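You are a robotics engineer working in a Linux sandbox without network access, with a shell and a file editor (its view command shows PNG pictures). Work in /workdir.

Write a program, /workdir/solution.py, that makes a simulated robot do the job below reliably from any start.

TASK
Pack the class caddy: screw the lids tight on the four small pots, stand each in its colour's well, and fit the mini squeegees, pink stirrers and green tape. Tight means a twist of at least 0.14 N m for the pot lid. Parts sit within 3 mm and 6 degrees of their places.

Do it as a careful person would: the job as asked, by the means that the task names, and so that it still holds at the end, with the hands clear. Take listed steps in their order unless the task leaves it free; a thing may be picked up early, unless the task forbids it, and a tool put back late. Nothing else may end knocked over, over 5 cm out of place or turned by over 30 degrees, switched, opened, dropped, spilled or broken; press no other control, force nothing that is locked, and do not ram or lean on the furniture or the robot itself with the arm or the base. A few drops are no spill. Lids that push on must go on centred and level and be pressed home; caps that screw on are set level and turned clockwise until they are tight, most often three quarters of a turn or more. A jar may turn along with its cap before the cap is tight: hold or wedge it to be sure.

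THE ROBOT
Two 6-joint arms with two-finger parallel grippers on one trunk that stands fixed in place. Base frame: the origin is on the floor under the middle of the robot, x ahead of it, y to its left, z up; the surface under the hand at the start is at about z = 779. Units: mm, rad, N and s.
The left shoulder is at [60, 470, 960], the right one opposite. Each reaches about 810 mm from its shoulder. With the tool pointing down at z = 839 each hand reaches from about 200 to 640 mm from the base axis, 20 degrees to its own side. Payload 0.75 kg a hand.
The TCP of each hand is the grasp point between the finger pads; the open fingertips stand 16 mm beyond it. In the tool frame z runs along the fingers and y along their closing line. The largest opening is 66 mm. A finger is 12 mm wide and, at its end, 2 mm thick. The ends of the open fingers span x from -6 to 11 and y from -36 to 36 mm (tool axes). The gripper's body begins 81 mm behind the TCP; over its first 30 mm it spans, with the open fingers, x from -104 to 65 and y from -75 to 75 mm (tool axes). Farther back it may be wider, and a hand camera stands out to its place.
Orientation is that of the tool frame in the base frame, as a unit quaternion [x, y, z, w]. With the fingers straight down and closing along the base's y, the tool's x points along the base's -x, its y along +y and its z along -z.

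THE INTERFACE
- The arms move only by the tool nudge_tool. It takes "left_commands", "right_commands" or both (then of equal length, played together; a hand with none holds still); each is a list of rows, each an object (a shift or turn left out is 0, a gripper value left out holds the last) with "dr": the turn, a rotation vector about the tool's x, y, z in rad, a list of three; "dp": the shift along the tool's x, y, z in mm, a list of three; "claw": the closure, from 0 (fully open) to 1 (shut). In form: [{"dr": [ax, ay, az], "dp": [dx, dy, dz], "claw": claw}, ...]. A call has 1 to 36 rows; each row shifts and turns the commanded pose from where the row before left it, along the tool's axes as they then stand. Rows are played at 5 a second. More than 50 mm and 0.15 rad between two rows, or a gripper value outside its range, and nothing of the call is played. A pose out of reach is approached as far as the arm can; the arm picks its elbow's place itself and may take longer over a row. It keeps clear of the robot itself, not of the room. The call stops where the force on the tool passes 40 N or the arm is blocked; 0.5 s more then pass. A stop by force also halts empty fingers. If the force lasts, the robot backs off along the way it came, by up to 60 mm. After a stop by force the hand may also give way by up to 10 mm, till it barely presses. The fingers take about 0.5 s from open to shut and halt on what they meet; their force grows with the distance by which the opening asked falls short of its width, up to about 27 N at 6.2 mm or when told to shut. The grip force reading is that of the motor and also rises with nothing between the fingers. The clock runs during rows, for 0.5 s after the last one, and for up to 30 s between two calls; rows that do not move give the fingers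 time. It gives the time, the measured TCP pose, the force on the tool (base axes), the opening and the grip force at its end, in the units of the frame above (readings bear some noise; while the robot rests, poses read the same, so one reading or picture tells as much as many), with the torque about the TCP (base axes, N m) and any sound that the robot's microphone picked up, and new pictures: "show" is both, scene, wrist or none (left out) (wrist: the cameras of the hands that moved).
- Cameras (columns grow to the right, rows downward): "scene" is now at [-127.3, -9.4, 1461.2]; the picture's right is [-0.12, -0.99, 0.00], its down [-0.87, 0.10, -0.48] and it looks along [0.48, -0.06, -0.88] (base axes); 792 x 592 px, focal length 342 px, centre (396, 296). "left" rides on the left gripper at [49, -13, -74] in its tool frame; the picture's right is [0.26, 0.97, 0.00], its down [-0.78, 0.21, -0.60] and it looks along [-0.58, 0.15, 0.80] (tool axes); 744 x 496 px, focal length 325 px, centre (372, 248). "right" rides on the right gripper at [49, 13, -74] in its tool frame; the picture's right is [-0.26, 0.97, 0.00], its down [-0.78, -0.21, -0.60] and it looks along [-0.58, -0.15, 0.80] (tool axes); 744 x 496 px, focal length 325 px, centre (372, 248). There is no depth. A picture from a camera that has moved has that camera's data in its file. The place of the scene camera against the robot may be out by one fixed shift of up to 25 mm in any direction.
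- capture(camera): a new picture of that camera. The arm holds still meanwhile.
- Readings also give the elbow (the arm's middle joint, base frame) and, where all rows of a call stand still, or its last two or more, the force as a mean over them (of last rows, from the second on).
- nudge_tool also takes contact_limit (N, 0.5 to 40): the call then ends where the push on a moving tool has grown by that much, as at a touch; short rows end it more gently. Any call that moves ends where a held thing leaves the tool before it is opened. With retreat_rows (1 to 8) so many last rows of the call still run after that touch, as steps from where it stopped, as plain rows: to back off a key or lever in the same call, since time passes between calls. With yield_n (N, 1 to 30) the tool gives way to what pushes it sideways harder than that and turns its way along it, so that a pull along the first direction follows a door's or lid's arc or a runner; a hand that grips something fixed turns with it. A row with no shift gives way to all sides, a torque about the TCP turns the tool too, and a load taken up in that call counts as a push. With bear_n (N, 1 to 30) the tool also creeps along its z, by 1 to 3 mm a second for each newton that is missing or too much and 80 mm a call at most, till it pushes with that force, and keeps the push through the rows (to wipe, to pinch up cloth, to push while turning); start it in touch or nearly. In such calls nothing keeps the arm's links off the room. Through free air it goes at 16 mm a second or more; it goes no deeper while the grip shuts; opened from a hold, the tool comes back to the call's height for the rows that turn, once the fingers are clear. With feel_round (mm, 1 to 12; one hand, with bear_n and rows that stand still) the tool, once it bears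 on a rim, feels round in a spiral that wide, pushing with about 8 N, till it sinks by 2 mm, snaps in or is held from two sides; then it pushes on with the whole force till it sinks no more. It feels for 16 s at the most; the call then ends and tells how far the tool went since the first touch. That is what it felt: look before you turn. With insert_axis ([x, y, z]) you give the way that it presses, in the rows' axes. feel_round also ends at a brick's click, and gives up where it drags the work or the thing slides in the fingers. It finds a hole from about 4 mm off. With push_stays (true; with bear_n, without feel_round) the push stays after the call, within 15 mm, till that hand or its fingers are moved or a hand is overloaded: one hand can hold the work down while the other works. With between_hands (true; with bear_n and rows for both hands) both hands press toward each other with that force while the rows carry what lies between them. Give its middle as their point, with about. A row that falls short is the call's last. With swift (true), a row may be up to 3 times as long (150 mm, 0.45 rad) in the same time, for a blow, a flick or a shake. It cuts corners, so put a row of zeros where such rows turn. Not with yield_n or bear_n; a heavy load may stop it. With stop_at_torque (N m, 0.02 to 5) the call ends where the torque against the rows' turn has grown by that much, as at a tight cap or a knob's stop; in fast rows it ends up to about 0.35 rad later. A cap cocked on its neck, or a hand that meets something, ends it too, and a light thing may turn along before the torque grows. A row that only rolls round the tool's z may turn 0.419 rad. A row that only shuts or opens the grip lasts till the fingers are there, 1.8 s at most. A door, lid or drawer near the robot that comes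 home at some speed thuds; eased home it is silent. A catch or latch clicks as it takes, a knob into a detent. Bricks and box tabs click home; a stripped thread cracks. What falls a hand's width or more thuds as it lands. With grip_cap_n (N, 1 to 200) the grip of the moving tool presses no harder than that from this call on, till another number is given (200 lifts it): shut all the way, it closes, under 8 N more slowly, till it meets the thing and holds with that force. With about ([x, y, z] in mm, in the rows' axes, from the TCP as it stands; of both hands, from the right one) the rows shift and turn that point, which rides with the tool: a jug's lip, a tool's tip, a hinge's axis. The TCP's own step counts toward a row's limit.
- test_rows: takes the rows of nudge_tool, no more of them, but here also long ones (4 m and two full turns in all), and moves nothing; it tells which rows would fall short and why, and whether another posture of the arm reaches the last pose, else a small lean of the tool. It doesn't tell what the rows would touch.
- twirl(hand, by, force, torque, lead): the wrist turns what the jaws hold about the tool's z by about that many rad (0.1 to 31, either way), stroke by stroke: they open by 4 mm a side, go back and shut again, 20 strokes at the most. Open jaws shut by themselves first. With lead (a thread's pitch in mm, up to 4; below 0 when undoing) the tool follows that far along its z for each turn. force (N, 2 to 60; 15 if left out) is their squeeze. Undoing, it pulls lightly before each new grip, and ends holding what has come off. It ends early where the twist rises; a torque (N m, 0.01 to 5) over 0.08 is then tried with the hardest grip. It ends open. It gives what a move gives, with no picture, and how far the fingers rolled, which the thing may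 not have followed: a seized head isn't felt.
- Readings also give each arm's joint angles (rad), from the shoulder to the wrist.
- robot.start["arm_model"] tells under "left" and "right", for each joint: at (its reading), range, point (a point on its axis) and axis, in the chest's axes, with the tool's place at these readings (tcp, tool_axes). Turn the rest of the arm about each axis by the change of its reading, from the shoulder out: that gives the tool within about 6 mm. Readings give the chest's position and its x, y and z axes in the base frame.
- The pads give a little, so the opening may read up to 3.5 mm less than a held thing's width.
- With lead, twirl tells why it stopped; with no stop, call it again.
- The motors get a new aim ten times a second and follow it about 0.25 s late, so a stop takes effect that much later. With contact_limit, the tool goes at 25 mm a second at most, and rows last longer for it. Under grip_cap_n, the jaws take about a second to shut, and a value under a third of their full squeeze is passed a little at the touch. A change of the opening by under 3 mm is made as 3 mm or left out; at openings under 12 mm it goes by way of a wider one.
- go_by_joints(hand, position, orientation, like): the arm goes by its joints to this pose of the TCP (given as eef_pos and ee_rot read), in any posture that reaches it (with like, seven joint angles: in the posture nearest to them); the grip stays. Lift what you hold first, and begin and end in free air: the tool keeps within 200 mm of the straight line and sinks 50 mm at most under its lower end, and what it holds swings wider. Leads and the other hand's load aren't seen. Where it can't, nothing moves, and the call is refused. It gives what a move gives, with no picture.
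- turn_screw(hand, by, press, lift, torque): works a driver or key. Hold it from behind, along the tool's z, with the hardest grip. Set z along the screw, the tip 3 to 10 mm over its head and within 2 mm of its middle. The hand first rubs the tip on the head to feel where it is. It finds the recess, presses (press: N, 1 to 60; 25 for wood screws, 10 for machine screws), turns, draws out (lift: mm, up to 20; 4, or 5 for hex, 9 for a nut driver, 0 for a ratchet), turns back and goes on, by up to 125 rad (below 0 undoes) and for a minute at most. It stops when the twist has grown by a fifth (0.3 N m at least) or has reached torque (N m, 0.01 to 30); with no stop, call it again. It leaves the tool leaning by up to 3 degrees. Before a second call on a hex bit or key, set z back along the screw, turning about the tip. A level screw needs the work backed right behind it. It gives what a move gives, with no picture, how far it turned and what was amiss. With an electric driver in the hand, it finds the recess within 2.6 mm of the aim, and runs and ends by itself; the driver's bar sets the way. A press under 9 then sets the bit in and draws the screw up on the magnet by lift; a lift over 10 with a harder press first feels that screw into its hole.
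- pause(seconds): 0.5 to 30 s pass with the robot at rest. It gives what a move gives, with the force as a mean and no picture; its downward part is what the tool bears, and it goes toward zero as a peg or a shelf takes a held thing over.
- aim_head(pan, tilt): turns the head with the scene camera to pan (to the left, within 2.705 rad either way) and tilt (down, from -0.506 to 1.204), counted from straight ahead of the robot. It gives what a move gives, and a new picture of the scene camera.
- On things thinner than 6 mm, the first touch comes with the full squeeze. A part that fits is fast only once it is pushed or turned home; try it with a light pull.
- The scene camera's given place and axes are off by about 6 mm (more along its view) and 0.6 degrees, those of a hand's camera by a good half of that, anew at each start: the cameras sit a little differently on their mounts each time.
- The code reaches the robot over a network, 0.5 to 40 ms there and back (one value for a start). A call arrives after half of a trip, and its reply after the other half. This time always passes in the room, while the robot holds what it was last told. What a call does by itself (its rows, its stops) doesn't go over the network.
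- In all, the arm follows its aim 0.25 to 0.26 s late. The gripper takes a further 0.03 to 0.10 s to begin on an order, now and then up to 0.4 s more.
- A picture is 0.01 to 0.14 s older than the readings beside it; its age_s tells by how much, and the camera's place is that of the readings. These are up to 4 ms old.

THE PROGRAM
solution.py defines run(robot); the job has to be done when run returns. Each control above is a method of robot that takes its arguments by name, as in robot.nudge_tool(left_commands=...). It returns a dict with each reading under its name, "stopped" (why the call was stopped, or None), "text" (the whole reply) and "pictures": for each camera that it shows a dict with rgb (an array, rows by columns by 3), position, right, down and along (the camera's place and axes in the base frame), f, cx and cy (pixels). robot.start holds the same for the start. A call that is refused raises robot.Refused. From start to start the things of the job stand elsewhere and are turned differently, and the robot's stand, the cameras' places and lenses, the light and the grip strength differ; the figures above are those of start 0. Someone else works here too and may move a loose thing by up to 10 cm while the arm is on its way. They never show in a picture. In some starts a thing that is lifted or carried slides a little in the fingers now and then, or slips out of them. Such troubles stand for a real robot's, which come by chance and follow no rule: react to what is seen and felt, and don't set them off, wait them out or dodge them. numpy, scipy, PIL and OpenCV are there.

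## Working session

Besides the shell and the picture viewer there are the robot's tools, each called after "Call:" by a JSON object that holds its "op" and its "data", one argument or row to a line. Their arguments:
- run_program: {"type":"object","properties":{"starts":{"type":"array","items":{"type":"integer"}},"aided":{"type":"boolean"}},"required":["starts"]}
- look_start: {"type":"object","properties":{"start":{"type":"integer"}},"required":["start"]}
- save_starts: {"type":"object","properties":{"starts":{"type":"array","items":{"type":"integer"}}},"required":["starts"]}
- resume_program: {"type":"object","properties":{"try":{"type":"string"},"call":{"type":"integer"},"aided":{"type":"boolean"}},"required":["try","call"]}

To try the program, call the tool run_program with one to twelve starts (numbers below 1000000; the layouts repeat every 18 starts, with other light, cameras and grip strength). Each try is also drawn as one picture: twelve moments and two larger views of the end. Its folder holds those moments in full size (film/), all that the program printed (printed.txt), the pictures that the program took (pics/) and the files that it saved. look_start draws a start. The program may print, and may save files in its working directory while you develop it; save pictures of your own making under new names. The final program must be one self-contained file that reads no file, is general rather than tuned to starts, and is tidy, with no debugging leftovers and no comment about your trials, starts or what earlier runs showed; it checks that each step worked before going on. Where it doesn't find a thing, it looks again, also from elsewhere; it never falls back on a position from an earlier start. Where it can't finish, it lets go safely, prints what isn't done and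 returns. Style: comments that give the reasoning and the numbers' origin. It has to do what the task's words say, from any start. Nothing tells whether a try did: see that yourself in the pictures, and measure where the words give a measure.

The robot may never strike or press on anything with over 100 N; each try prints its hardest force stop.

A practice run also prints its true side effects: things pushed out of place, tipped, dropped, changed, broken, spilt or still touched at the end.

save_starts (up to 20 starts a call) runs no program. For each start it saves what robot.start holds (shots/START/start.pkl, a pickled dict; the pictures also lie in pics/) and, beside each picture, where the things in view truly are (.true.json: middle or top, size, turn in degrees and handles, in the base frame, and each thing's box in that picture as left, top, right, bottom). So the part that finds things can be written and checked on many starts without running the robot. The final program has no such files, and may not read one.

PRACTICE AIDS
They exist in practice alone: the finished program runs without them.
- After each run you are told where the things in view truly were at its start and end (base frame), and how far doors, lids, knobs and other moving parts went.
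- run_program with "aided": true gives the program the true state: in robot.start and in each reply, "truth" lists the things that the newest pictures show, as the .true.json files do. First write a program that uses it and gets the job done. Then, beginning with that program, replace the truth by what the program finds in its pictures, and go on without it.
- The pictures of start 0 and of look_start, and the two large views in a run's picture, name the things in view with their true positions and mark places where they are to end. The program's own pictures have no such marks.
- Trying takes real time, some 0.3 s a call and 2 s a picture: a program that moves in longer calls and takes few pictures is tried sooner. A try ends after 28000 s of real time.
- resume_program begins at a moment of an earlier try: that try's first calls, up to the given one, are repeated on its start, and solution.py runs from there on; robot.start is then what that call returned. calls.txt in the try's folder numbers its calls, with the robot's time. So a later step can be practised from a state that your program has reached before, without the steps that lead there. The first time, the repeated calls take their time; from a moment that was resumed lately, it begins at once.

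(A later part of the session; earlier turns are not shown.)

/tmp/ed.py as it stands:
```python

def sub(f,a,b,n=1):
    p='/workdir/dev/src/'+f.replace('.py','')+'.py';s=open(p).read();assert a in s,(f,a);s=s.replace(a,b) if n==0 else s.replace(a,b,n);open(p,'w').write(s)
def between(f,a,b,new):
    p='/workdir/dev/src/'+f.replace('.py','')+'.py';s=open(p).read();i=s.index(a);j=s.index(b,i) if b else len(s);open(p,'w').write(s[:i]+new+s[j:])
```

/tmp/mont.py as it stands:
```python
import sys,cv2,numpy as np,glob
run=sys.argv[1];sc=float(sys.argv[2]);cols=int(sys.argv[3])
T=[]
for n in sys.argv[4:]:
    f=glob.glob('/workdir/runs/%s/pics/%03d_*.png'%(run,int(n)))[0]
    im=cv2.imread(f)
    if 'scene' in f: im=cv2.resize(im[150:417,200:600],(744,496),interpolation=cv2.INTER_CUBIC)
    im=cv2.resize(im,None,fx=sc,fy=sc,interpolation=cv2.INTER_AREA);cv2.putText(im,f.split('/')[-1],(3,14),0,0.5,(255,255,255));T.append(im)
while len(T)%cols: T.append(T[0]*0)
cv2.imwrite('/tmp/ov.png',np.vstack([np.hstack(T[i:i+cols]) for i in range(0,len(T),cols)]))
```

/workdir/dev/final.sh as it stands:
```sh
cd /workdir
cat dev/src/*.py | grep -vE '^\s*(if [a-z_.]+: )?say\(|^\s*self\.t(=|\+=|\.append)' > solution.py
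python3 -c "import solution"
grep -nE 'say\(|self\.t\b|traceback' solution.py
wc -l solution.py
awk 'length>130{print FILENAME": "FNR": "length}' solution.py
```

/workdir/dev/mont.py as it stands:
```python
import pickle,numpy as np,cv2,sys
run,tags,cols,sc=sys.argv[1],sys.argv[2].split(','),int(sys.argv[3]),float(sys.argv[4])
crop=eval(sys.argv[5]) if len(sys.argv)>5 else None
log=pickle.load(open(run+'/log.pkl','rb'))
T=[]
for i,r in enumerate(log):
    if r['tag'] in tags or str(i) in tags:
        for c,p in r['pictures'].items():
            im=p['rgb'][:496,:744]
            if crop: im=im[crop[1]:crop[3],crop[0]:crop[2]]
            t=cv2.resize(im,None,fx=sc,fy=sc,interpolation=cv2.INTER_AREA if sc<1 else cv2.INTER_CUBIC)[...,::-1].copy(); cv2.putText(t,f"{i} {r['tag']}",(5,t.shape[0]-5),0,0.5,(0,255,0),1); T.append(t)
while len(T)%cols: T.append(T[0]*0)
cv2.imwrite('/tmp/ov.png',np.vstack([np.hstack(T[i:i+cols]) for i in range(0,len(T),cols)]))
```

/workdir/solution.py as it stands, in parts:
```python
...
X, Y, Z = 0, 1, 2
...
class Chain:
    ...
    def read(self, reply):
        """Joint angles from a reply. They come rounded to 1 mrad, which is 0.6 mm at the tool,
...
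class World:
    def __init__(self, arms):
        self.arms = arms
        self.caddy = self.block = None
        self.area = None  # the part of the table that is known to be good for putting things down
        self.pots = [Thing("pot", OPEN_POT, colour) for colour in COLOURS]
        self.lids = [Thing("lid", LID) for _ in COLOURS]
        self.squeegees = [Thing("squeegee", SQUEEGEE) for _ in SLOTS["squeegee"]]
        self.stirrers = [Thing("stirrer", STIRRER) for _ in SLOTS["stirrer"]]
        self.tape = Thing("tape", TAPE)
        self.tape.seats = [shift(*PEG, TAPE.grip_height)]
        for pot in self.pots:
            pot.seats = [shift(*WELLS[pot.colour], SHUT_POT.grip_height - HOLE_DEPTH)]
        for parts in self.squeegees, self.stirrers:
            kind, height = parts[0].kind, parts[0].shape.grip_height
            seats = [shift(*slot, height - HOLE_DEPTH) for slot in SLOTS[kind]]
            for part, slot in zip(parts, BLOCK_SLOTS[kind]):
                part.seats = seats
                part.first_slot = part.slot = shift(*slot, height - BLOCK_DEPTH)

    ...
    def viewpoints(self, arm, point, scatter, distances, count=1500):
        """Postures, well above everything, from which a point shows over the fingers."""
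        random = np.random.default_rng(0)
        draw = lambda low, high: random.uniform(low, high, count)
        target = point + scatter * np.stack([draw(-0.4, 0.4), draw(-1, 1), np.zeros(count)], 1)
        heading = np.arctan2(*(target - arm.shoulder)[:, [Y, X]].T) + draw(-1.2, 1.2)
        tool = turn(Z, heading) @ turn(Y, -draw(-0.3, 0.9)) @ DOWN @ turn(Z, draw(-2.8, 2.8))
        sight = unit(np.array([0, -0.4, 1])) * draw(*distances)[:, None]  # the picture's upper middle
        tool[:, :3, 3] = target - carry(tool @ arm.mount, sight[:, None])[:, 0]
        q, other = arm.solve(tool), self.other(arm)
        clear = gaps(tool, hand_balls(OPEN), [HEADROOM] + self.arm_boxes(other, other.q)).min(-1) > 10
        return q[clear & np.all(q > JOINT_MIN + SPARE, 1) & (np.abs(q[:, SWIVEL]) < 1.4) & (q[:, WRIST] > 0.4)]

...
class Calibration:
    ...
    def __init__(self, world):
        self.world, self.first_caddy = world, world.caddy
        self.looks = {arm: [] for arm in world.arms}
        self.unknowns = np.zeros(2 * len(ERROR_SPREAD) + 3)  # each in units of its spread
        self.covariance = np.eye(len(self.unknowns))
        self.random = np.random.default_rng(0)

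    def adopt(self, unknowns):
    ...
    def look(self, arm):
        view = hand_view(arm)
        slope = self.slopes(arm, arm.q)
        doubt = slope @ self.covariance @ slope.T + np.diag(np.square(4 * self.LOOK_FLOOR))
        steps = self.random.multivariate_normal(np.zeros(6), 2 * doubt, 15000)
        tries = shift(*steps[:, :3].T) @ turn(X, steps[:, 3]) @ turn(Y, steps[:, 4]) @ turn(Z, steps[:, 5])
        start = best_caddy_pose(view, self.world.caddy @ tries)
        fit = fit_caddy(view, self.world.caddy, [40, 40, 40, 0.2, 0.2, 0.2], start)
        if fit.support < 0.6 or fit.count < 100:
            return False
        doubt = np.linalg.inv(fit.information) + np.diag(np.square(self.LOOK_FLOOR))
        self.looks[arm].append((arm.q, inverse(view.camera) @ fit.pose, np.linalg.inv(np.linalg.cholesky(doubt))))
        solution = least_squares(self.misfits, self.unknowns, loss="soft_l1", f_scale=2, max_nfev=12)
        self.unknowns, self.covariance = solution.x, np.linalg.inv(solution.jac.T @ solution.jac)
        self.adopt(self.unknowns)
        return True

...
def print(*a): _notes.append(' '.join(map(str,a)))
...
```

```bash
cd /workdir; python3 - <<'E'
exec(open('/tmp/ed.py').read())
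sub('g_world','''        self.arms = arms
        self.caddy = self.block = None
''','''        self.arms = arms
        self.random = np.random.default_rng(0)
        self.caddy = self.block = None
''')
sub('g_world','''        """Postures, well above everything, from which a point shows over the fingers."""
        random = np.random.default_rng(0)
        draw = lambda low, high: random.uniform(low, high, count)
''','''        """Postures, well above everything, from which a point shows over the fingers. They are
        drawn anew each time, so that a second look does not share the blind spots of the first."""
        draw = partial(self.random.uniform, size=count)
''')
sub('h_calib','''        self.random = np.random.default_rng(0)
''','')
sub('h_calib','steps = self.random.multivariate_normal','steps = self.world.random.multivariate_normal')
E
sh dev/final.sh; diff dev/old/final_052.py solution.py; cp solution.py dev/old/final_054.py; cp -r dev/src dev/old/src_054
cat > /tmp/off.py <<'E'
# offsets of the true end state from the seats; stdin: lines "start: caddy x y yaw | kind x y z [yaw] ..."
import sys,re,numpy as np
SEATS={'red':[(-90,-28)],'yellow':[(-30,-28)],'white':[(30,-28)],'blue':[(90,-28)],'sq':[(-95,38),(-45,38)],'st':[(68,38),(103,38)],'tape':[(15,38)]}
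for line in sys.stdin:
    if not line.strip(): continue
    name,rest=line.split(':');v=list(map(float,rest.split()))
    c=np.array(v[:2]);yaw=v[2];v=v[3:]
    P=[];Y=[]
    for k in('red','yellow','white','blue','sq','st','sq','st','tape'):
        P.append((k,np.array(v[:2])));v=v[2:]
        if k in('sq','st'): Y.append((v[0]-yaw+90)%180-90);v=v[1:]
    best=None
    for a in yaw+np.linspace(-.5,.5,11):   # the caddy's turn is told to a whole degree only
        r=np.radians(a);R=np.array([[np.cos(r),np.sin(r)],[-np.sin(r),np.cos(r)]])
        d=[min(np.linalg.norm(R@(p-c)-s) for s in SEATS[k]) for k,p in P]
        if best is None or np.sum(np.square(d))<np.sum(np.square(best)): best=d
    print(name,'worst offset %.1f mm (%s)'%(max(best),P[int(np.argmax(best))][0]),'worst turn %d deg'%max(map(abs,Y)))
E
```

```text
2246 solution.py
802a803
>         self.random = np.random.default_rng(0)
952,954c953,955
<         """Postures, well above everything, from which a point shows over the fingers."""
<         random = np.random.default_rng(0)
<         draw = lambda low, high: random.uniform(low, high, count)
---
>         """Postures, well above everything, from which a point shows over the fingers. They are
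>         drawn anew each time, so that a second look does not share the blind spots of the first."""
>         draw = partial(self.random.uniform, size=count)
1020d1020
<         self.random = np.random.default_rng(0)
1053c1053
<         steps = self.random.multivariate_normal(np.zeros(6), 2 * doubt, 15000)
---
>         steps = self.world.random.multivariate_normal(np.zeros(6), 2 * doubt, 15000)
```

Call:
{"op": "run_program", "data": {
  "starts": [312,313,314,315,316,317,318,319,320,321,322,323]
}}

```text
start 312: the program ran to its end; ended at 1018 s after 730 calls; force stops 0; side effects: none; picture: runs/054_start312/film.png
truly, at the start (base frame, mm): class caddy middle [543.0, 43.0, 800.0], turned -86.0 degrees; red paste pot middle [343.0, 225.0, 797.0], turned -37.0 degrees; yellow paste pot middle [584.0, 254.0, 797.0], turned 177.0 degrees; white paste pot middle [408.0, 135.0, 797.0], turned -52.0 degrees; blue paste pot middle [432.0, 245.0, 797.0], turned 72.0 degrees; mini squeegee middle [480.0, -143.0, 810.0], turned -79.0 degrees; paddle stirrer middle [492.0, -199.0, 826.0], turned -79.0 degrees; mini squeegee middle [529.0, -133.0, 810.0], turned -79.0 degrees; paddle stirrer middle [541.0, -189.0, 826.0], turned -79.0 degrees; green tape roll middle [414.0, -107.0, 786.0], turned 89.0 degrees; pot lid middle [339.0, -87.0, 785.0], turned 31.0 degrees; pot lid middle [412.0, 60.0, 785.0], turned -100.0 degrees; pot lid middle [415.0, -40.0, 785.0], turned -108.0 degrees; pot lid middle [396.0, -222.0, 785.0], turned 76.0 degrees; drying block middle [510.0, -162.0, 793.0], turned -79.0 degrees
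truly, at the end (base frame, mm): class caddy middle [516.0, 45.0, 800.0], turned -86.0 degrees; red paste pot middle [483.0, 132.0, 804.0], turned 109.0 degrees; yellow paste pot middle [486.0, 72.0, 804.0], turned -109.0 degrees; white paste pot middle [491.0, 12.0, 804.0], turned 51.0 degrees; blue paste pot middle [495.0, -47.0, 804.0], turned -32.0 degrees; mini squeegee middle [548.0, 141.0, 812.0], turned -86.0 degrees; paddle stirrer middle [562.0, -56.0, 828.0], turned -87.0 degrees; mini squeegee middle [551.0, 92.0, 812.0], turned -86.0 degrees; paddle stirrer middle [558.0, -20.0, 829.0], turned -86.0 degrees; green tape roll middle [556.0, 31.0, 808.0], turned 79.0 degrees; pot lid middle [486.0, 72.0, 819.0], turned -151.0 degrees; pot lid middle [483.0, 132.0, 819.0], turned 50.0 degrees; pot lid middle [491.0, 12.0, 819.0], turned 40.0 degrees; pot lid middle [495.0, -47.0, 819.0], turned -179.0 degrees; drying block middle [510.0, -161.0, 793.0], turned -79.0 degrees
fit a squeegee at -95 mm: the squeegee does not sit right
fit a squeegee at -95 mm: the squeegee does not sit right
fit a squeegee at -95 mm: the squeegee does not sit right
inspect the caddy: not everything sits right

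start 313: the program ran to its end; ended at 1054 s after 714 calls; force stops 0; side effects: none; picture: runs/054_start313/film.png
truly, at the start (base frame, mm): class caddy middle [546.0, -29.0, 800.0], turned -86.0 degrees; red paste pot middle [425.0, 93.0, 797.0], turned -73.0 degrees; yellow paste pot middle [357.0, 167.0, 797.0], turned -89.0 degrees; white paste pot middle [424.0, 202.0, 797.0], turned 165.0 degrees; blue paste pot middle [527.0, 167.0, 797.0], turned -111.0 degrees; mini squeegee middle [494.0, -213.0, 810.0], turned -81.0 degrees; paddle stirrer middle [503.0, -270.0, 826.0], turned -81.0 degrees; mini squeegee middle [544.0, -205.0, 810.0], turned -81.0 degrees; paddle stirrer middle [553.0, -262.0, 826.0], turned -81.0 degrees; green tape roll middle [321.0, -270.0, 786.0], turned 159.0 degrees; pot lid middle [391.0, -10.0, 785.0], turned 180.0 degrees; pot lid middle [398.0, -97.0, 785.0], turned -96.0 degrees; pot lid middle [422.0, -187.0, 785.0], turned 159.0 degrees; pot lid middle [473.0, -443.0, 785.0], turned 80.0 degrees; drying block middle [523.0, -233.0, 793.0], turned -81.0 degrees
truly, at the end (base frame, mm): class caddy middle [545.0, -30.0, 800.0], turned -86.0 degrees; red paste pot middle [511.0, 58.0, 804.0], turned 73.0 degrees; yellow paste pot middle [515.0, -1.0, 804.0], turned 27.0 degrees; white paste pot middle [520.0, -61.0, 804.0], turned -70.0 degrees; blue paste pot middle [524.0, -121.0, 804.0], turned 25.0 degrees; mini squeegee middle [577.0, 68.0, 812.0], turned -85.0 degrees; paddle stirrer middle [591.0, -129.0, 828.0], turned -89.0 degrees; mini squeegee middle [580.0, 17.0, 812.0], turned -86.0 degrees; paddle stirrer middle [588.0, -95.0, 828.0], turned -81.0 degrees; green tape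 roll middle [585.0, -42.0, 808.0], turned -68.0 degrees; pot lid middle [511.0, 58.0, 819.0], turned -79.0 degrees; pot lid middle [520.0, -61.0, 819.0], turned 157.0 degrees; pot lid middle [524.0, -121.0, 819.0], turned -51.0 degrees; pot lid middle [515.0, -1.0, 819.0], turned 105.0 degrees; drying block middle [522.0, -234.0, 793.0], turned -81.0 degrees
shut the yellow pot for packing: the lid is not where it was seen
inspect the caddy: not everything sits right

start 314: the program ran to its end; ended at 1014 s after 694 calls; force stops 0; side effects: none; picture: runs/054_start314/film.png
truly, at the start (base frame, mm): class caddy middle [588.0, -19.0, 800.0], turned -84.0 degrees; red paste pot middle [408.0, 184.0, 797.0], turned 51.0 degrees; yellow paste pot middle [636.0, 166.0, 797.0], turned 82.0 degrees; white paste pot middle [486.0, 184.0, 797.0], turned 55.0 degrees; blue paste pot middle [414.0, 87.0, 797.0], turned 78.0 degrees; mini squeegee middle [515.0, -245.0, 810.0], turned -79.0 degrees; paddle stirrer middle [526.0, -301.0, 826.0], turned -79.0 degrees; mini squeegee middle [564.0, -235.0, 810.0], turned -79.0 degrees; paddle stirrer middle [575.0, -291.0, 826.0], turned -79.0 degrees; green tape roll middle [654.0, -254.0, 787.0], turned 169.0 degrees; pot lid middle [562.0, 230.0, 785.0], turned 111.0 degrees; pot lid middle [435.0, 9.0, 785.0], turned -93.0 degrees; pot lid middle [491.0, -375.0, 785.0], turned -143.0 degrees; pot lid middle [437.0, -136.0, 785.0], turned -115.0 degrees; drying block middle [544.0, -263.0, 793.0], turned -79.0 degrees
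truly, at the end (base frame, mm): class caddy middle [556.0, -30.0, 800.0], turned -85.0 degrees; red paste pot middle [520.0, 57.0, 804.0], turned 163.0 degrees; yellow paste pot middle [526.0, -3.0, 804.0], turned -4.0 degrees; white paste pot middle [531.0, -63.0, 804.0], turned 59.0 degrees; blue paste pot middle [537.0, -122.0, 804.0], turned -165.0 degrees; mini squeegee middle [586.0, 69.0, 812.0], turned -85.0 degrees; paddle stirrer middle [603.0, -129.0, 828.0], turned -86.0 degrees; mini squeegee middle [589.0, 19.0, 812.0], turned -85.0 degrees; paddle stirrer middle [599.0, -94.0, 828.0], turned -84.0 degrees; green tape roll middle [595.0, -42.0, 808.0], turned 112.0 degrees; pot lid middle [520.0, 57.0, 819.0], turned -130.0 degrees; pot lid middle [526.0, -3.0, 819.0], turned -94.0 degrees; pot lid middle [537.0, -122.0, 819.0], turned 140.0 degrees; pot lid middle [531.0, -63.0, 819.0], turned 18.0 degrees; drying block middle [545.0, -262.0, 793.0], turned -79.0 degrees
fit a tape at +15 mm: the fingers met something on their way to the tape
inspect the caddy: not everything sits right

start 315: the program ran to its end; ended at 1171 s after 843 calls; force stops 0; side effects: none; picture: runs/054_start315/film.png
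truly, at the start (base frame, mm): class caddy middle [548.0, 31.0, 800.0], turned -91.0 degrees; red paste pot middle [402.0, 175.0, 797.0], turned 177.0 degrees; yellow paste pot middle [503.0, 228.0, 797.0], turned 4.0 degrees; white paste pot middle [418.0, 253.0, 797.0], turned -50.0 degrees; blue paste pot middle [601.0, 219.0, 797.0], turned 52.0 degrees; mini squeegee middle [550.0, -147.0, 810.0], turned -100.0 degrees; paddle stirrer middle [540.0, -204.0, 826.0], turned -100.0 degrees; mini squeegee middle [599.0, -156.0, 810.0], turned -100.0 degrees; paddle stirrer middle [590.0, -212.0, 826.0], turned -100.0 degrees; green tape roll middle [493.0, -371.0, 786.0], turned -127.0 degrees; pot lid middle [413.0, 87.0, 785.0], turned -106.0 degrees; pot lid middle [432.0, -14.0, 785.0], turned -166.0 degrees; pot lid middle [568.0, -365.0, 785.0], turned -169.0 degrees; pot lid middle [440.0, -159.0, 785.0], turned -104.0 degrees; drying block middle [570.0, -175.0, 793.0], turned -100.0 degrees
truly, at the end (base frame, mm): class caddy middle [533.0, 33.0, 800.0], turned -90.0 degrees; red paste pot middle [506.0, 123.0, 804.0], turned -58.0 degrees; yellow paste pot middle [506.0, 63.0, 804.0], turned 118.0 degrees; white paste pot middle [506.0, 3.0, 804.0], turned 168.0 degrees; blue paste pot middle [506.0, -56.0, 804.0], turned 79.0 degrees; mini squeegee middle [570.0, 129.0, 812.0], turned -90.0 degrees; paddle stirrer middle [571.0, -69.0, 828.0], turned -90.0 degrees; mini squeegee middle [572.0, 78.0, 812.0], turned -92.0 degrees; paddle stirrer middle [572.0, -34.0, 829.0], turned -86.0 degrees; green tape roll middle [572.0, 17.0, 808.0], turned -152.0 degrees; pot lid middle [506.0, 123.0, 819.0], turned 53.0 degrees; pot lid middle [506.0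, 63.0, 819.0], turned 8.0 degrees; pot lid middle [506.0, -56.0, 819.0], turned 50.0 degrees; pot lid middle [506.0, 3.0, 819.0], turned 115.0 degrees; drying block middle [569.0, -176.0, 793.0], turned -100.0 degrees
fit a squeegee at -45 mm: the squeegee does not sit right
inspect the caddy: not everything sits right
inspect the caddy: not everything sits right
inspect the caddy: not everything sits right

start 316: the program ran to its end; ended at 1166 s after 829 calls; force stops 0; side effects: none; picture: runs/054_start316/film.png
truly, at the start (base frame, mm): class caddy middle [530.0, 41.0, 800.0], turned -89.0 degrees; red paste pot middle [581.0, 291.0, 797.0], turned -41.0 degrees; yellow paste pot middle [428.0, 220.0, 797.0], turned 174.0 degrees; white paste pot middle [362.0, 304.0, 797.0], turned 106.0 degrees; blue paste pot middle [355.0, 211.0, 797.0], turned 72.0 degrees; mini squeegee middle [512.0, -176.0, 810.0], turned -103.0 degrees; paddle stirrer middle [500.0, -231.0, 826.0], turned -103.0 degrees; mini squeegee middle [561.0, -187.0, 810.0], turned -103.0 degrees; paddle stirrer middle [548.0, -242.0, 826.0], turned -103.0 degrees; green tape roll middle [410.0, 117.0, 786.0], turned 145.0 degrees; pot lid middle [337.0, 76.0, 785.0], turned -77.0 degrees; pot lid middle [494.0, 288.0, 785.0], turned 105.0 degrees; pot lid middle [393.0, -21.0, 785.0], turned 25.0 degrees; pot lid middle [381.0, -188.0, 785.0], turned -39.0 degrees; drying block middle [531.0, -205.0, 793.0], turned -103.0 degrees
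truly, at the end (base frame, mm): class caddy middle [514.0, 42.0, 800.0], turned -89.0 degrees; red paste pot middle [484.0, 131.0, 804.0], turned 34.0 degrees; yellow paste pot middle [485.0, 70.0, 804.0], turned -8.0 degrees; white paste pot middle [487.0, 11.0, 804.0], turned 177.0 degrees; blue paste pot middle [487.0, -49.0, 804.0], turned -48.0 degrees; mini squeegee middle [550.0, 138.0, 812.0], turned -89.0 degrees; paddle stirrer middle [553.0, -25.0, 828.0], turned -89.0 degrees; mini squeegee middle [551.0, 87.0, 812.0], turned -89.0 degrees; paddle stirrer middle [553.0, -60.0, 828.0], turned -89.0 degrees; green tape roll middle [551.0, 26.0, 808.0], turned 41.0 degrees; pot lid middle [484.0, 131.0, 819.0], turned 70.0 degrees; pot lid middle [485.0, 70.0, 819.0], turned 24.0 degrees; pot lid middle [487.0, 11.0, 819.0], turned 143.0 degrees; pot lid middle [487.0, -49.0, 819.0], turned -16.0 degrees; drying block middle [532.0, -204.0, 793.0], turned -102.0 degrees
shut the blue pot for packing: the left hand missed the lid
fit a squeegee at -95 mm: the right arm does not reach there
fit a squeegee at -95 mm: no grip takes the squeegee to its place
fit a squeegee at -95 mm: the squeegee does not sit right
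fit a stirrer at +68 mm: the stirrer does not sit right
inspect the caddy: not everything sits right
fit a stirrer at +103 mm: the fingers met something on their way to the stirrer

start 317: the program ran to its end; ended at 914 s after 637 calls; force stops 0; side effects: none; picture: runs/054_start317/film.png
truly, at the start (base frame, mm): class caddy middle [508.0, -56.0, 800.0], turned -89.0 degrees; red paste pot middle [387.0, 106.0, 797.0], turned -45.0 degrees; yellow paste pot middle [334.0, 179.0, 797.0], turned 8.0 degrees; white paste pot middle [574.0, 159.0, 797.0], turned -138.0 degrees; blue paste pot middle [500.0, 131.0, 797.0], turned -98.0 degrees; mini squeegee middle [475.0, -245.0, 810.0], turned -87.0 degrees; paddle stirrer middle [478.0, -302.0, 826.0], turned -87.0 degrees; mini squeegee middle [525.0, -242.0, 810.0], turned -87.0 degrees; paddle stirrer middle [528.0, -299.0, 826.0], turned -87.0 degrees; green tape roll middle [407.0, -264.0, 786.0], turned 94.0 degrees; pot lid middle [435.0, 200.0, 785.0], turned 89.0 degrees; pot lid middle [403.0, 7.0, 785.0], turned 91.0 degrees; pot lid middle [388.0, -93.0, 785.0], turned -70.0 degrees; pot lid middle [448.0, -400.0, 785.0], turned -50.0 degrees; drying block middle [501.0, -267.0, 793.0], turned -87.0 degrees
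truly, at the end (base frame, mm): class caddy middle [508.0, -56.0, 800.0], turned -89.0 degrees; red paste pot middle [480.0, 33.0, 804.0], turned 90.0 degrees; yellow paste pot middle [481.0, -26.0, 804.0], turned 123.0 degrees; white paste pot middle [482.0, -87.0, 804.0], turned 174.0 degrees; blue paste pot middle [483.0, -147.0, 804.0], turned -23.0 degrees; mini squeegee middle [545.0, 39.0, 812.0], turned -89.0 degrees; paddle stirrer middle [549.0, -158.0, 828.0], turned 90.0 degrees; mini squeegee middle [546.0, -11.0, 812.0], turned -89.0 degrees; paddle stirrer middle [547.0, -124.0, 828.0], turned -89.0 degrees; green tape roll middle [547.0, -71.0, 808.0], turned 59.0 degrees; pot lid middle [480.0, 33.0, 819.0], turned -37.0 degrees; pot lid middle [481.0, -26.0, 819.0], turned -123.0 degrees; pot lid middle [482.0, -87.0, 819.0], turned -165.0 degrees; pot lid middle [483.0, -147.0, 819.0], turned -131.0 degrees; drying block middle [501.0, -268.0, 793.0], turned -86.0 degrees
fit a tape at +15 mm: the tape is not where it was seen

start 318: the program ran to its end; ended at 995 s after 719 calls; force stops 0; side effects: none; picture: runs/054_start318/film.png
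truly, at the start (base frame, mm): class caddy middle [489.0, -127.0, 800.0], turned -83.0 degrees; red paste pot middle [366.0, 144.0, 797.0], turned 43.0 degrees; yellow paste pot middle [538.0, 63.0, 797.0], turned 13.0 degrees; white paste pot middle [303.0, 52.0, 797.0], turned -28.0 degrees; blue paste pot middle [392.0, 60.0, 797.0], turned -62.0 degrees; mini squeegee middle [462.0, -330.0, 810.0], turned -88.0 degrees; paddle stirrer middle [464.0, -387.0, 826.0], turned -88.0 degrees; mini squeegee middle [512.0, -328.0, 810.0], turned -88.0 degrees; paddle stirrer middle [514.0, -385.0, 826.0], turned -88.0 degrees; green tape roll middle [352.0, -407.0, 786.0], turned -163.0 degrees; pot lid middle [362.0, -85.0, 785.0], turned 1.0 degrees; pot lid middle [289.0, -73.0, 785.0], turned -10.0 degrees; pot lid middle [359.0, -169.0, 785.0], turned -63.0 degrees; pot lid middle [319.0, -285.0, 785.0], turned -107.0 degrees; drying block middle [488.0, -353.0, 793.0], turned -88.0 degrees
truly, at the end (base frame, mm): class caddy middle [489.0, -127.0, 800.0], turned -83.0 degrees; red paste pot middle [451.0, -41.0, 804.0], turned 168.0 degrees; yellow paste pot middle [459.0, -100.0, 804.0], turned 52.0 degrees; white paste pot middle [466.0, -159.0, 804.0], turned 105.0 degrees; blue paste pot middle [472.0, -219.0, 804.0], turned 63.0 degrees; mini squeegee middle [517.0, -27.0, 812.0], turned -83.0 degrees; paddle stirrer middle [539.0, -224.0, 828.0], turned -83.0 degrees; mini squeegee middle [521.0, -78.0, 812.0], turned -83.0 degrees; paddle stirrer middle [534.0, -190.0, 829.0], turned -83.0 degrees; green tape roll middle [528.0, -139.0, 808.0], turned 113.0 degrees; pot lid middle [459.0, -100.0, 819.0], turned 105.0 degrees; pot lid middle [451.0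, -41.0, 819.0], turned 78.0 degrees; pot lid middle [472.0, -219.0, 819.0], turned -52.0 degrees; pot lid middle [466.0, -159.0, 819.0], turned -65.0 degrees; drying block middle [488.0, -353.0, 793.0], turned -89.0 degrees
shut the white pot for packing: the lid is not where it was seen
fit a stirrer at +103 mm: the stirrer does not sit right
inspect the caddy: not everything sits right
fit a squeegee at -95 mm: the squeegee does not sit right
fit a squeegee at -95 mm: the squeegee does not sit right

start 319: the program ran to its end; ended at 3200 s after 1678 calls; force stops 0; side effects: none; picture: runs/054_start319/film.png
truly, at the start (base frame, mm): class caddy middle [483.0, -39.0, 800.0], turned -92.0 degrees; red paste pot middle [312.0, 125.0, 797.0], turned -12.0 degrees; yellow paste pot middle [465.0, 185.0, 797.0], turned -96.0 degrees; white paste pot middle [385.0, 154.0, 797.0], turned -158.0 degrees; blue paste pot middle [345.0, 33.0, 797.0], turned 48.0 degrees; mini squeegee middle [447.0, -223.0, 810.0], turned -104.0 degrees; paddle stirrer middle [434.0, -278.0, 826.0], turned -104.0 degrees; mini squeegee middle [496.0, -235.0, 810.0], turned -104.0 degrees; paddle stirrer middle [482.0, -290.0, 826.0], turned -104.0 degrees; green tape roll middle [466.0, -411.0, 786.0], turned -62.0 degrees; pot lid middle [532.0, 172.0, 785.0], turned -4.0 degrees; pot lid middle [348.0, -339.0, 785.0], turned 24.0 degrees; pot lid middle [327.0, -90.0, 785.0], turned -39.0 degrees; pot lid middle [331.0, -265.0, 785.0], turned -96.0 degrees; drying block middle [466.0, -252.0, 793.0], turned -104.0 degrees
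truly, at the end (base frame, mm): class caddy middle [484.0, -40.0, 800.0], turned -91.0 degrees; red paste pot middle [459.0, 50.0, 804.0], turned 70.0 degrees; yellow paste pot middle [458.0, -10.0, 804.0], turned -6.0 degrees; white paste pot middle [455.0, -70.0, 804.0], turned 115.0 degrees; blue paste pot middle [455.0, -130.0, 804.0], turned 170.0 degrees; mini squeegee middle [318.0, -169.0, 783.0], turned 1.0 degrees; paddle stirrer middle [520.0, -144.0, 828.0], turned 88.0 degrees; mini squeegee middle [496.0, -235.0, 810.0], turned -104.0 degrees; paddle stirrer middle [521.0, -110.0, 828.0], turned 89.0 degrees; green tape roll middle [523.0, -57.0, 808.0], turned -153.0 degrees; pot lid middle [459.0, 50.0, 819.0], turned 80.0 degrees; pot lid middle [455.0, -130.0, 819.0], turned -29.0 degrees; pot lid middle [458.0, -10.0, 819.0], turned 87.0 degrees; pot lid middle [455.0, -70.0, 819.0], turned 43.0 degrees; drying block middle [466.0, -252.0, 793.0], turned -104.0 degrees
fit a squeegee at -95 mm: the squeegee would not sit right in a hand
fit a squeegee at -95 mm: the squeegee would not sit right in a hand
fit a squeegee at -95 mm: the squeegee would not sit right in a hand
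fit a squeegee at -95 mm: the squeegee would not sit right in a hand
fit a squeegee at -95 mm: the squeegee would not sit right in a hand
fit a squeegee at -45 mm: the squeegee would not sit right in a hand
fit a squeegee at -45 mm: the squeegee would not sit right in a hand
fit a squeegee at -45 mm: the squeegee would not sit right in a hand
fit a squeegee at -45 mm: the squeegee would not sit right in a hand
fit a squeegee at -45 mm: the squeegee would not sit right in a hand
fit a squeegee at -95 mm: the squeegee would not sit right in a hand
fit a squeegee at -95 mm: the squeegee would not sit right in a hand
fit a squeegee at -95 mm: the squeegee would not sit right in a hand
fit a squeegee at -95 mm: the squeegee would not sit right in a hand
fit a squeegee at -95 mm: the squeegee would not sit right in a hand
fit a squeegee at -45 mm: the squeegee would not sit right in a hand
fit a squeegee at -45 mm: the squeegee would not sit right in a hand
fit a squeegee at -45 mm: the squeegee would not sit right in a hand
fit a squeegee at -45 mm: the squeegee would not sit right in a hand
fit a squeegee at -45 mm: the squeegee would not sit right in a hand
Not done: fit a squeegee at -95 mm
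Not done: fit a squeegee at -45 mm

start 320: the program ran to its end; ended at 894 s after 619 calls; force stops 0; side effects: none; picture: runs/054_start320/film.png
truly, at the start (base frame, mm): class caddy middle [470.0, -17.0, 800.0], turned -96.0 degrees; red paste pot middle [425.0, 160.0, 797.0], turned -110.0 degrees; yellow paste pot middle [570.0, 244.0, 797.0], turned -107.0 degrees; white paste pot middle [410.0, 246.0, 797.0], turned 159.0 degrees; blue paste pot middle [565.0, 166.0, 797.0], turned -52.0 degrees; mini squeegee middle [509.0, -194.0, 810.0], turned -96.0 degrees; paddle stirrer middle [503.0, -250.0, 826.0], turned -96.0 degrees; mini squeegee middle [559.0, -199.0, 810.0], turned -96.0 degrees; paddle stirrer middle [553.0, -256.0, 826.0], turned -96.0 degrees; green tape roll middle [459.0, -348.0, 786.0], turned -153.0 degrees; pot lid middle [328.0, 78.0, 785.0], turned -56.0 degrees; pot lid middle [348.0, 169.0, 785.0], turned -135.0 degrees; pot lid middle [402.0, -198.0, 785.0], turned -129.0 degrees; pot lid middle [346.0, -4.0, 785.0], turned -82.0 degrees; drying block middle [532.0, -220.0, 793.0], turned -96.0 degrees
truly, at the end (base frame, mm): class caddy middle [472.0, -17.0, 800.0], turned -96.0 degrees; red paste pot middle [453.0, 76.0, 804.0], turned -8.0 degrees; yellow paste pot middle [447.0, 16.0, 804.0], turned 2.0 degrees; white paste pot middle [441.0, -44.0, 804.0], turned 74.0 degrees; blue paste pot middle [434.0, -103.0, 804.0], turned 104.0 degrees; mini squeegee middle [518.0, 74.0, 812.0], turned -96.0 degrees; paddle stirrer middle [502.0, -88.0, 828.0], turned -96.0 degrees; mini squeegee middle [514.0, 24.0, 812.0], turned -98.0 degrees; paddle stirrer middle [498.0, -124.0, 828.0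], turned -96.0 degrees; green tape roll middle [508.0, -37.0, 808.0], turned 32.0 degrees; pot lid middle [453.0, 76.0, 819.0], turned 96.0 degrees; pot lid middle [441.0, -44.0, 819.0], turned -130.0 degrees; pot lid middle [434.0, -103.0, 819.0], turned -143.0 degrees; pot lid middle [447.0, 16.0, 819.0], turned 85.0 degrees; drying block middle [531.0, -220.0, 793.0], turned -97.0 degrees

start 321: the program ran to its end; ended at 961 s after 648 calls; force stops 0; side effects: none; picture: runs/054_start321/film.png
truly, at the start (base frame, mm): class caddy middle [526.0, -11.0, 800.0], turned -91.0 degrees; red paste pot middle [454.0, 163.0, 797.0], turned -20.0 degrees; yellow paste pot middle [474.0, 242.0, 797.0], turned 145.0 degrees; white paste pot middle [365.0, 197.0, 797.0], turned -124.0 degrees; blue paste pot middle [580.0, 168.0, 797.0], turned -72.0 degrees; mini squeegee middle [470.0, -199.0, 810.0], turned -94.0 degrees; paddle stirrer middle [466.0, -256.0, 826.0], turned -94.0 degrees; mini squeegee middle [520.0, -203.0, 810.0], turned -94.0 degrees; paddle stirrer middle [516.0, -260.0, 826.0], turned -94.0 degrees; green tape roll middle [379.0, -246.0, 786.0], turned 89.0 degrees; pot lid middle [354.0, 8.0, 785.0], turned 11.0 degrees; pot lid middle [380.0, -169.0, 785.0], turned 17.0 degrees; pot lid middle [362.0, -84.0, 785.0], turned -102.0 degrees; pot lid middle [427.0, -336.0, 785.0], turned -143.0 degrees; drying block middle [493.0, -225.0, 793.0], turned -94.0 degrees
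truly, at the end (base frame, mm): class caddy middle [526.0, -10.0, 800.0], turned -91.0 degrees; red paste pot middle [501.0, 80.0, 804.0], turned 119.0 degrees; yellow paste pot middle [499.0, 19.0, 804.0], turned -24.0 degrees; white paste pot middle [498.0, -40.0, 804.0], turned 78.0 degrees; blue paste pot middle [497.0, -100.0, 804.0], turned 3.0 degrees; mini squeegee middle [566.0, 84.0, 812.0], turned -91.0 degrees; paddle stirrer middle [562.0, -114.0, 828.0], turned -90.0 degrees; mini squeegee middle [564.0, 34.0, 812.0], turned -92.0 degrees; paddle stirrer middle [562.0, -80.0, 828.0], turned -93.0 degrees; green tape roll middle [564.0, -27.0, 808.0], turned 179.0 degrees; pot lid middle [501.0, 80.0, 819.0], turned -54.0 degrees; pot lid middle [497.0, -100.0, 819.0], turned -78.0 degrees; pot lid middle [498.0, -40.0, 819.0], turned 163.0 degrees; pot lid middle [499.0, 19.0, 819.0], turned -152.0 degrees; drying block middle [493.0, -227.0, 793.0], turned -95.0 degrees

start 322: the program ran to its end; ended at 999 s after 707 calls; force stops 0; side effects: none; picture: runs/054_start322/film.png
truly, at the start (base frame, mm): class caddy middle [476.0, 79.0, 800.0], turned -83.0 degrees; red paste pot middle [370.0, 267.0, 797.0], turned -97.0 degrees; yellow paste pot middle [482.0, 339.0, 797.0], turned 164.0 degrees; white paste pot middle [301.0, 188.0, 797.0], turned -140.0 degrees; blue paste pot middle [498.0, 262.0, 797.0], turned -72.0 degrees; mini squeegee middle [422.0, -102.0, 810.0], turned -86.0 degrees; paddle stirrer middle [425.0, -159.0, 826.0], turned -86.0 degrees; mini squeegee middle [472.0, -99.0, 810.0], turned -86.0 degrees; paddle stirrer middle [475.0, -155.0, 826.0], turned -86.0 degrees; green tape roll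 middle [458.0, -229.0, 786.0], turned 61.0 degrees; pot lid middle [345.0, 340.0, 785.0], turned 126.0 degrees; pot lid middle [303.0, 43.0, 785.0], turned -97.0 degrees; pot lid middle [350.0, -88.0, 785.0], turned -67.0 degrees; pot lid middle [332.0, -169.0, 785.0], turned 175.0 degrees; drying block middle [448.0, -124.0, 793.0], turned -86.0 degrees
truly, at the end (base frame, mm): class caddy middle [443.0, 78.0, 800.0], turned -82.0 degrees; red paste pot middle [404.0, 163.0, 804.0], turned 1.0 degrees; yellow paste pot middle [411.0, 104.0, 804.0], turned -162.0 degrees; white paste pot middle [420.0, 44.0, 804.0], turned 3.0 degrees; blue paste pot middle [427.0, -15.0, 804.0], turned 122.0 degrees; mini squeegee middle [468.0, 177.0, 812.0], turned -82.0 degrees; paddle stirrer middle [495.0, -18.0, 828.0], turned -82.0 degrees; mini squeegee middle [473.0, 127.0, 812.0], turned -82.0 degrees; paddle stirrer middle [489.0, 16.0, 828.0], turned -82.0 degrees; green tape roll middle [482.0, 68.0, 808.0], turned 68.0 degrees; pot lid middle [411.0, 104.0, 819.0], turned -114.0 degrees; pot lid middle [404.0, 163.0, 819.0], turned 144.0 degrees; pot lid middle [420.0, 44.0, 819.0], turned -93.0 degrees; pot lid middle [427.0, -15.0, 819.0], turned 162.0 degrees; drying block middle [449.0, -121.0, 793.0], turned -86.0 degrees
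inspect the caddy: not everything sits right
fit a stirrer at +68 mm: the stirrer does not sit right

start 323: the program ran to its end; ended at 1361 s after 1140 calls; force stops 0; side effects: none; picture: runs/054_start323/film.png
truly, at the start (base frame, mm): class caddy middle [520.0, 21.0, 800.0], turned -92.0 degrees; red paste pot middle [427.0, 199.0, 797.0], turned -115.0 degrees; yellow paste pot middle [411.0, 269.0, 797.0], turned 97.0 degrees; white paste pot middle [558.0, 289.0, 797.0], turned 140.0 degrees; blue paste pot middle [591.0, 192.0, 797.0], turned 87.0 degrees; mini squeegee middle [471.0, -199.0, 810.0], turned -88.0 degrees; paddle stirrer middle [473.0, -256.0, 826.0], turned -88.0 degrees; mini squeegee middle [521.0, -197.0, 810.0], turned -88.0 degrees; paddle stirrer middle [523.0, -254.0, 826.0], turned -88.0 degrees; green tape roll middle [358.0, -304.0, 786.0], turned 122.0 degrees; pot lid middle [338.0, 171.0, 785.0], turned 105.0 degrees; pot lid middle [322.0, 278.0, 785.0], turned -67.0 degrees; pot lid middle [363.0, -48.0, 785.0], turned -76.0 degrees; pot lid middle [379.0, 71.0, 785.0], turned 151.0 degrees; drying block middle [497.0, -222.0, 793.0], turned -88.0 degrees
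truly, at the end (base frame, mm): class caddy middle [502.0, 21.0, 800.0], turned -95.0 degrees; red paste pot middle [481.0, 113.0, 804.0], turned -28.0 degrees; yellow paste pot middle [476.0, 53.0, 804.0], turned 168.0 degrees; white paste pot middle [471.0, -7.0, 804.0], turned 88.0 degrees; blue paste pot middle [466.0, -66.0, 804.0], turned -168.0 degrees; mini squeegee middle [549.0, 113.0, 812.0], turned -95.0 degrees; paddle stirrer middle [530.0, -84.0, 828.0], turned -96.0 degrees; mini squeegee middle [543.0, 62.0, 812.0], turned -95.0 degrees; paddle stirrer middle [535.0, -49.0, 828.0], turned -96.0 degrees; green tape roll middle [539.0, 1.0, 808.0], turned -13.0 degrees; pot lid middle [476.0, 53.0, 819.0], turned -138.0 degrees; pot lid middle [471.0, -7.0, 819.0], turned -26.0 degrees; pot lid middle [466.0, -66.0, 819.0], turned -27.0 degrees; pot lid middle [481.0, 113.0, 819.0], turned -83.0 degrees; drying block middle [496.0, -222.0, 793.0], turned -87.0 degrees
fit a white pot at +30 mm: the white pot does not sit right
fit a squeegee at -95 mm: the squeegee would not go into its place
fit a squeegee at -45 mm: the squeegee would not go into its place
fit a squeegee at -45 mm: the squeegee would not go into its place
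inspect the caddy: not everything sits right
fit a squeegee at -95 mm: the squeegee does not sit right
```

```bash
cd /workdir; cmp solution.py dev/old/final_054.py && echo same; ls runs/054_start319/pics | grep png | wc -l; ls runs/054_start319/pics | grep png | tr '\n' ' ' | cut -c1-2600; echo; awk '$2>560 && $2<760' runs/054_start319/calls.txt | awk '{printf "%s:%s:%s ",$1,$2,substr($4,1,3)}' | cut -c1-3000
```

```text
same
354
000_left.png 000_right.png 000_scene.png 006_scene.png 009_left.png 015_left.png 019_left.png 024_left.png 029_left.png 034_left.png 039_left.png 044_left.png 048_right.png 053_right.png 058_right.png 064_right.png 069_right.png 072_right.png 077_right.png 079_right.png 082_scene.png 083_scene.png 084_scene.png 087_left.png 098_left.png 1004_left.png 1008_right.png 1012_left.png 1016_right.png 1025_scene.png 1028_left.png 1032_right.png 1036_left.png 1040_right.png 1044_left.png 1048_right.png 1052_left.png 1056_right.png 1060_left.png 1065_right.png 1069_left.png 1073_right.png 1082_scene.png 1085_right.png 1095_right.png 1100_right.png 1105_right.png 1109_right.png 1114_right.png 1116_scene.png 1119_right.png 1128_right.png 1132_right.png 1137_right.png 1139_scene.png 1142_right.png 1150_right.png 1154_right.png 1158_right.png 1160_scene.png 1162_right.png 1165_right.png 1167_scene.png 1170_left.png 1174_right.png 1178_left.png 1182_right.png 1186_left.png 1190_right.png 1194_left.png 1198_right.png 119_left.png 1202_left.png 1206_right.png 1210_left.png 1214_right.png 1224_scene.png 1227_left.png 1231_right.png 1235_left.png 1239_right.png 1243_left.png 1247_right.png 1251_left.png 1255_right.png 1259_left.png 1263_right.png 1267_left.png 1271_right.png 1280_scene.png 1283_left.png 1287_right.png 1291_left.png 1295_right.png 1299_left.png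 1303_right.png 1307_left.png 1311_right.png 1315_left.png 1319_right.png 1323_left.png 1327_right.png 1336_scene.png 1339_left.png 1343_right.png 1347_left.png 1351_right.png 1355_left.png 1359_right.png 1363_left.png 1367_right.png 1371_left.png 1375_right.png 1379_left.png 1383_right.png 1392_scene.png 1395_left.png 1399_right.png 1403_left.png 1407_right.png 1411_left.png 1415_right.png 1419_left.png 1423_right.png 1427_left.png 1431_right.png 1435_left.png 1439_right.png 143_left.png 1448_scene.png 1451_left.png 1455_right.png 1459_left.png 1463_right.png 1467_left.png 1471_right.png 1475_left.png 1479_right.png 1483_left.png 1487_right.png 1491_left.png 1495_right.png 1504_scene.png 1507_left.png 1511_right.png 1515_left.png 1519_right.png 151_scene.png 1523_left.png 1527_right.png 1531_left.png 1535_right.png 1539_left.png 1543_right.png 1547_left.png 154_right.png 1551_right.png 1560_scene.png 1563_left.png 1567_right.png 1571_left.png 1575_right.png 1579_left.png 1583_right.png 1587_left.png 1591_right.png 1595_left.png 1599_right.png 1603_left.png 1607_right.png 1616_scene.png 1619_left.png 1623_right.png 1627_left.png 162_right.png 1631_right.png 1635_left.png 1639_right.png 1643_left.png 1647_right.png 165

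355:562.1:nud 356:563.1:aim 357:565.0:nud 358:567.8:nud 359:567.8:cap 360:569.3:nud 361:570.3:nud 362:571.4:nud 363:572.1:nud 364:573.0:nud 365:576.2:nud 366:576.2:cap 367:577.6:nud 368:578.4:nud 369:579.1:nud 370:579.8:nud 371:579.8:cap 372:580.9:nud 373:581.6:nud 374:582.3:nud 375:582.4:cap 376:583.2:nud 377:584.3:nud 378:585.9:nud 379:585.9:cap 380:590.3:nud 381:591.3:aim 382:593.1:nud 383:595.4:nud 384:595.4:cap 385:596.9:nud 386:597.9:nud 387:598.6:nud 388:599.7:nud 389:600.4:nud 390:601.6:nud 391:604.1:nud 392:605.1:nud 393:605.1:cap 394:606.0:nud 395:606.8:nud 396:607.5:nud 397:607.5:cap 398:608.4:nud 399:609.6:nud 400:611.1:nud 401:611.1:cap 402:614.4:nud 403:615.4:aim 404:617.4:nud 405:619.9:nud 406:619.9:cap 407:621.7:nud 408:622.8:nud 409:624.4:nud 410:625.1:nud 411:627.0:nud 412:634.1:nud 413:635.5:nud 414:635.5:cap 415:636.5:nud 416:637.2:nud 417:638.0:nud 418:638.7:nud 419:638.7:cap 420:639.5:nud 421:640.3:nud 422:641.0:nud 423:641.7:nud 424:641.7:cap 425:642.6:nud 426:643.3:nud 427:644.1:nud 428:644.1:cap 429:645.0:nud 430:646.1:nud 431:647.7:nud 432:647.7:cap 433:652.1:nud 434:653.1:aim 435:655.1:nud 436:658.5:nud 437:658.5:cap 438:660.0:nud 439:661.0:nud 440:662.6:nud 441:663.3:nud 442:664.5:nud 443:666.4:nud 444:667.4:nud 445:667.4:cap 446:668.5:nud 447:669.3:nud 448:670.0:nud 449:670.0:cap 450:670.9:nud 451:672.0:nud 452:673.5:nud 453:673.5:cap 454:676.8:nud 455:677.8:aim 456:679.5:nud 457:682.1:nud 458:683.8:nud 459:683.8:cap 460:684.9:nud 461:686.0:nud 462:686.7:nud 463:687.8:nud 464:689.1:nud 465:690.0:nud 466:696.6:nud 467:697.9:nud 468:697.9:cap 469:699.4:nud 470:700.1:nud 471:700.8:nud 472:701.5:nud 473:702.6:nud 474:704.1:nud 475:707.5:nud 476:708.4:nud 477:712.7:nud 478:712.7:cap 479:717.5:nud 480:718.6:nud 481:721.5:nud 482:721.5:cap 483:724.9:nud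 484:725.8:nud 485:730.1:nud 486:730.1:cap 487:734.9:nud 488:735.8:nud 489:738.7:nud 490:738.7:cap 491:742.0:nud 492:743.0:nud 493:747.3:nud 494:747.3:cap 495:752.0:nud 496:752.9:nud 497:755.9:nud 498:755.9:cap 499:759.2:nud 
```

View /workdir/runs/054_start319/film.png

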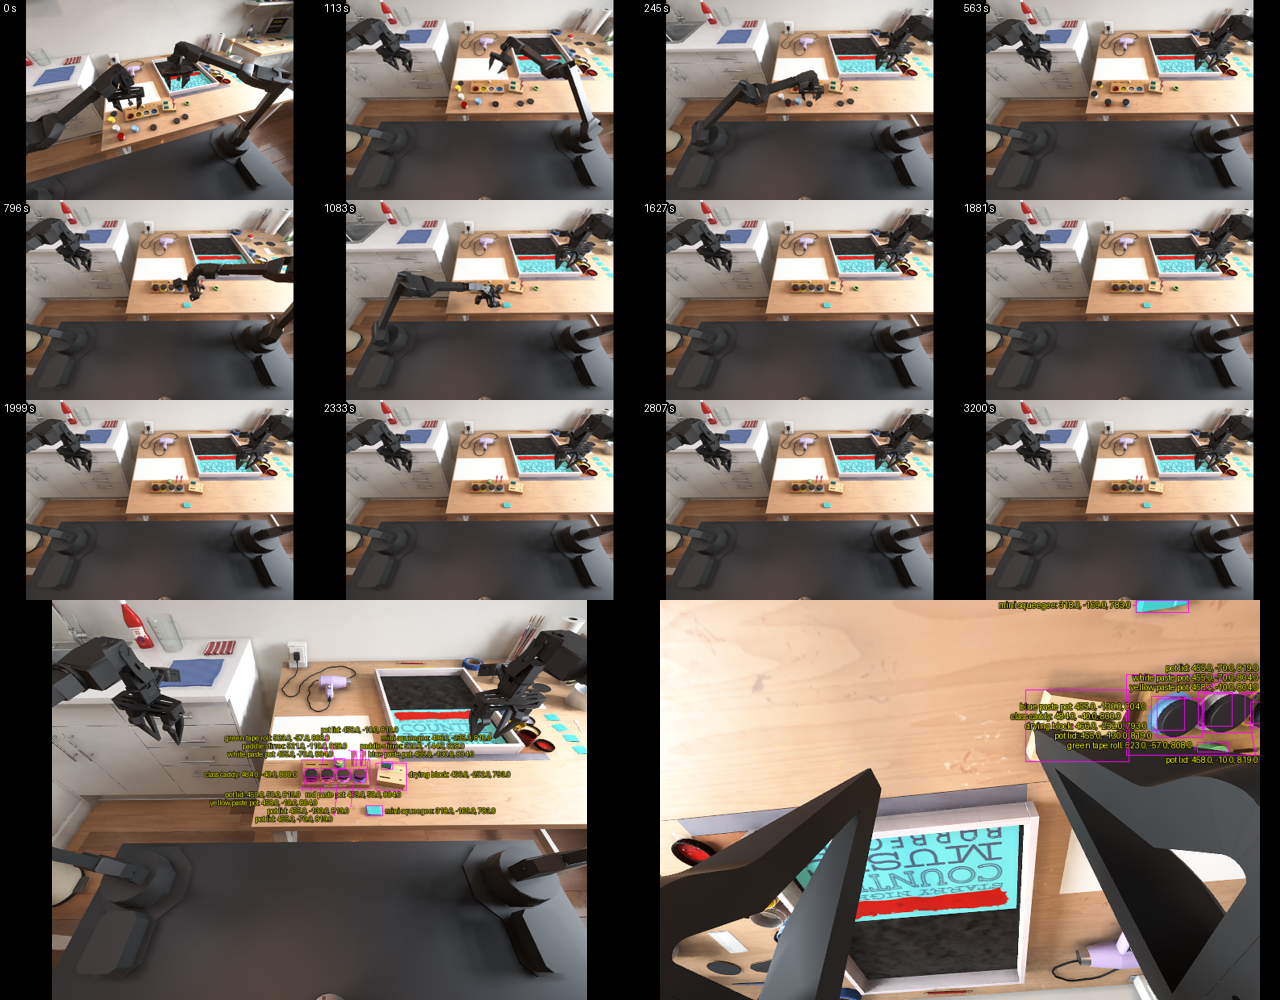

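```bash
cd /workdir; ls runs/054_start319/pics | grep png | sort -n | awk -F_ '$1>478 && $1<540' | tr '\n' ' '; python3 /tmp/mont.py 054_start319 0.8 2 1563 1567 1571 1575
```

```text
486_right.png 490_right.png 494_right.png 496_scene.png 500_right.png 509_right.png 519_left.png 524_right.png 528_left.png 532_right.png 536_left.png 
```

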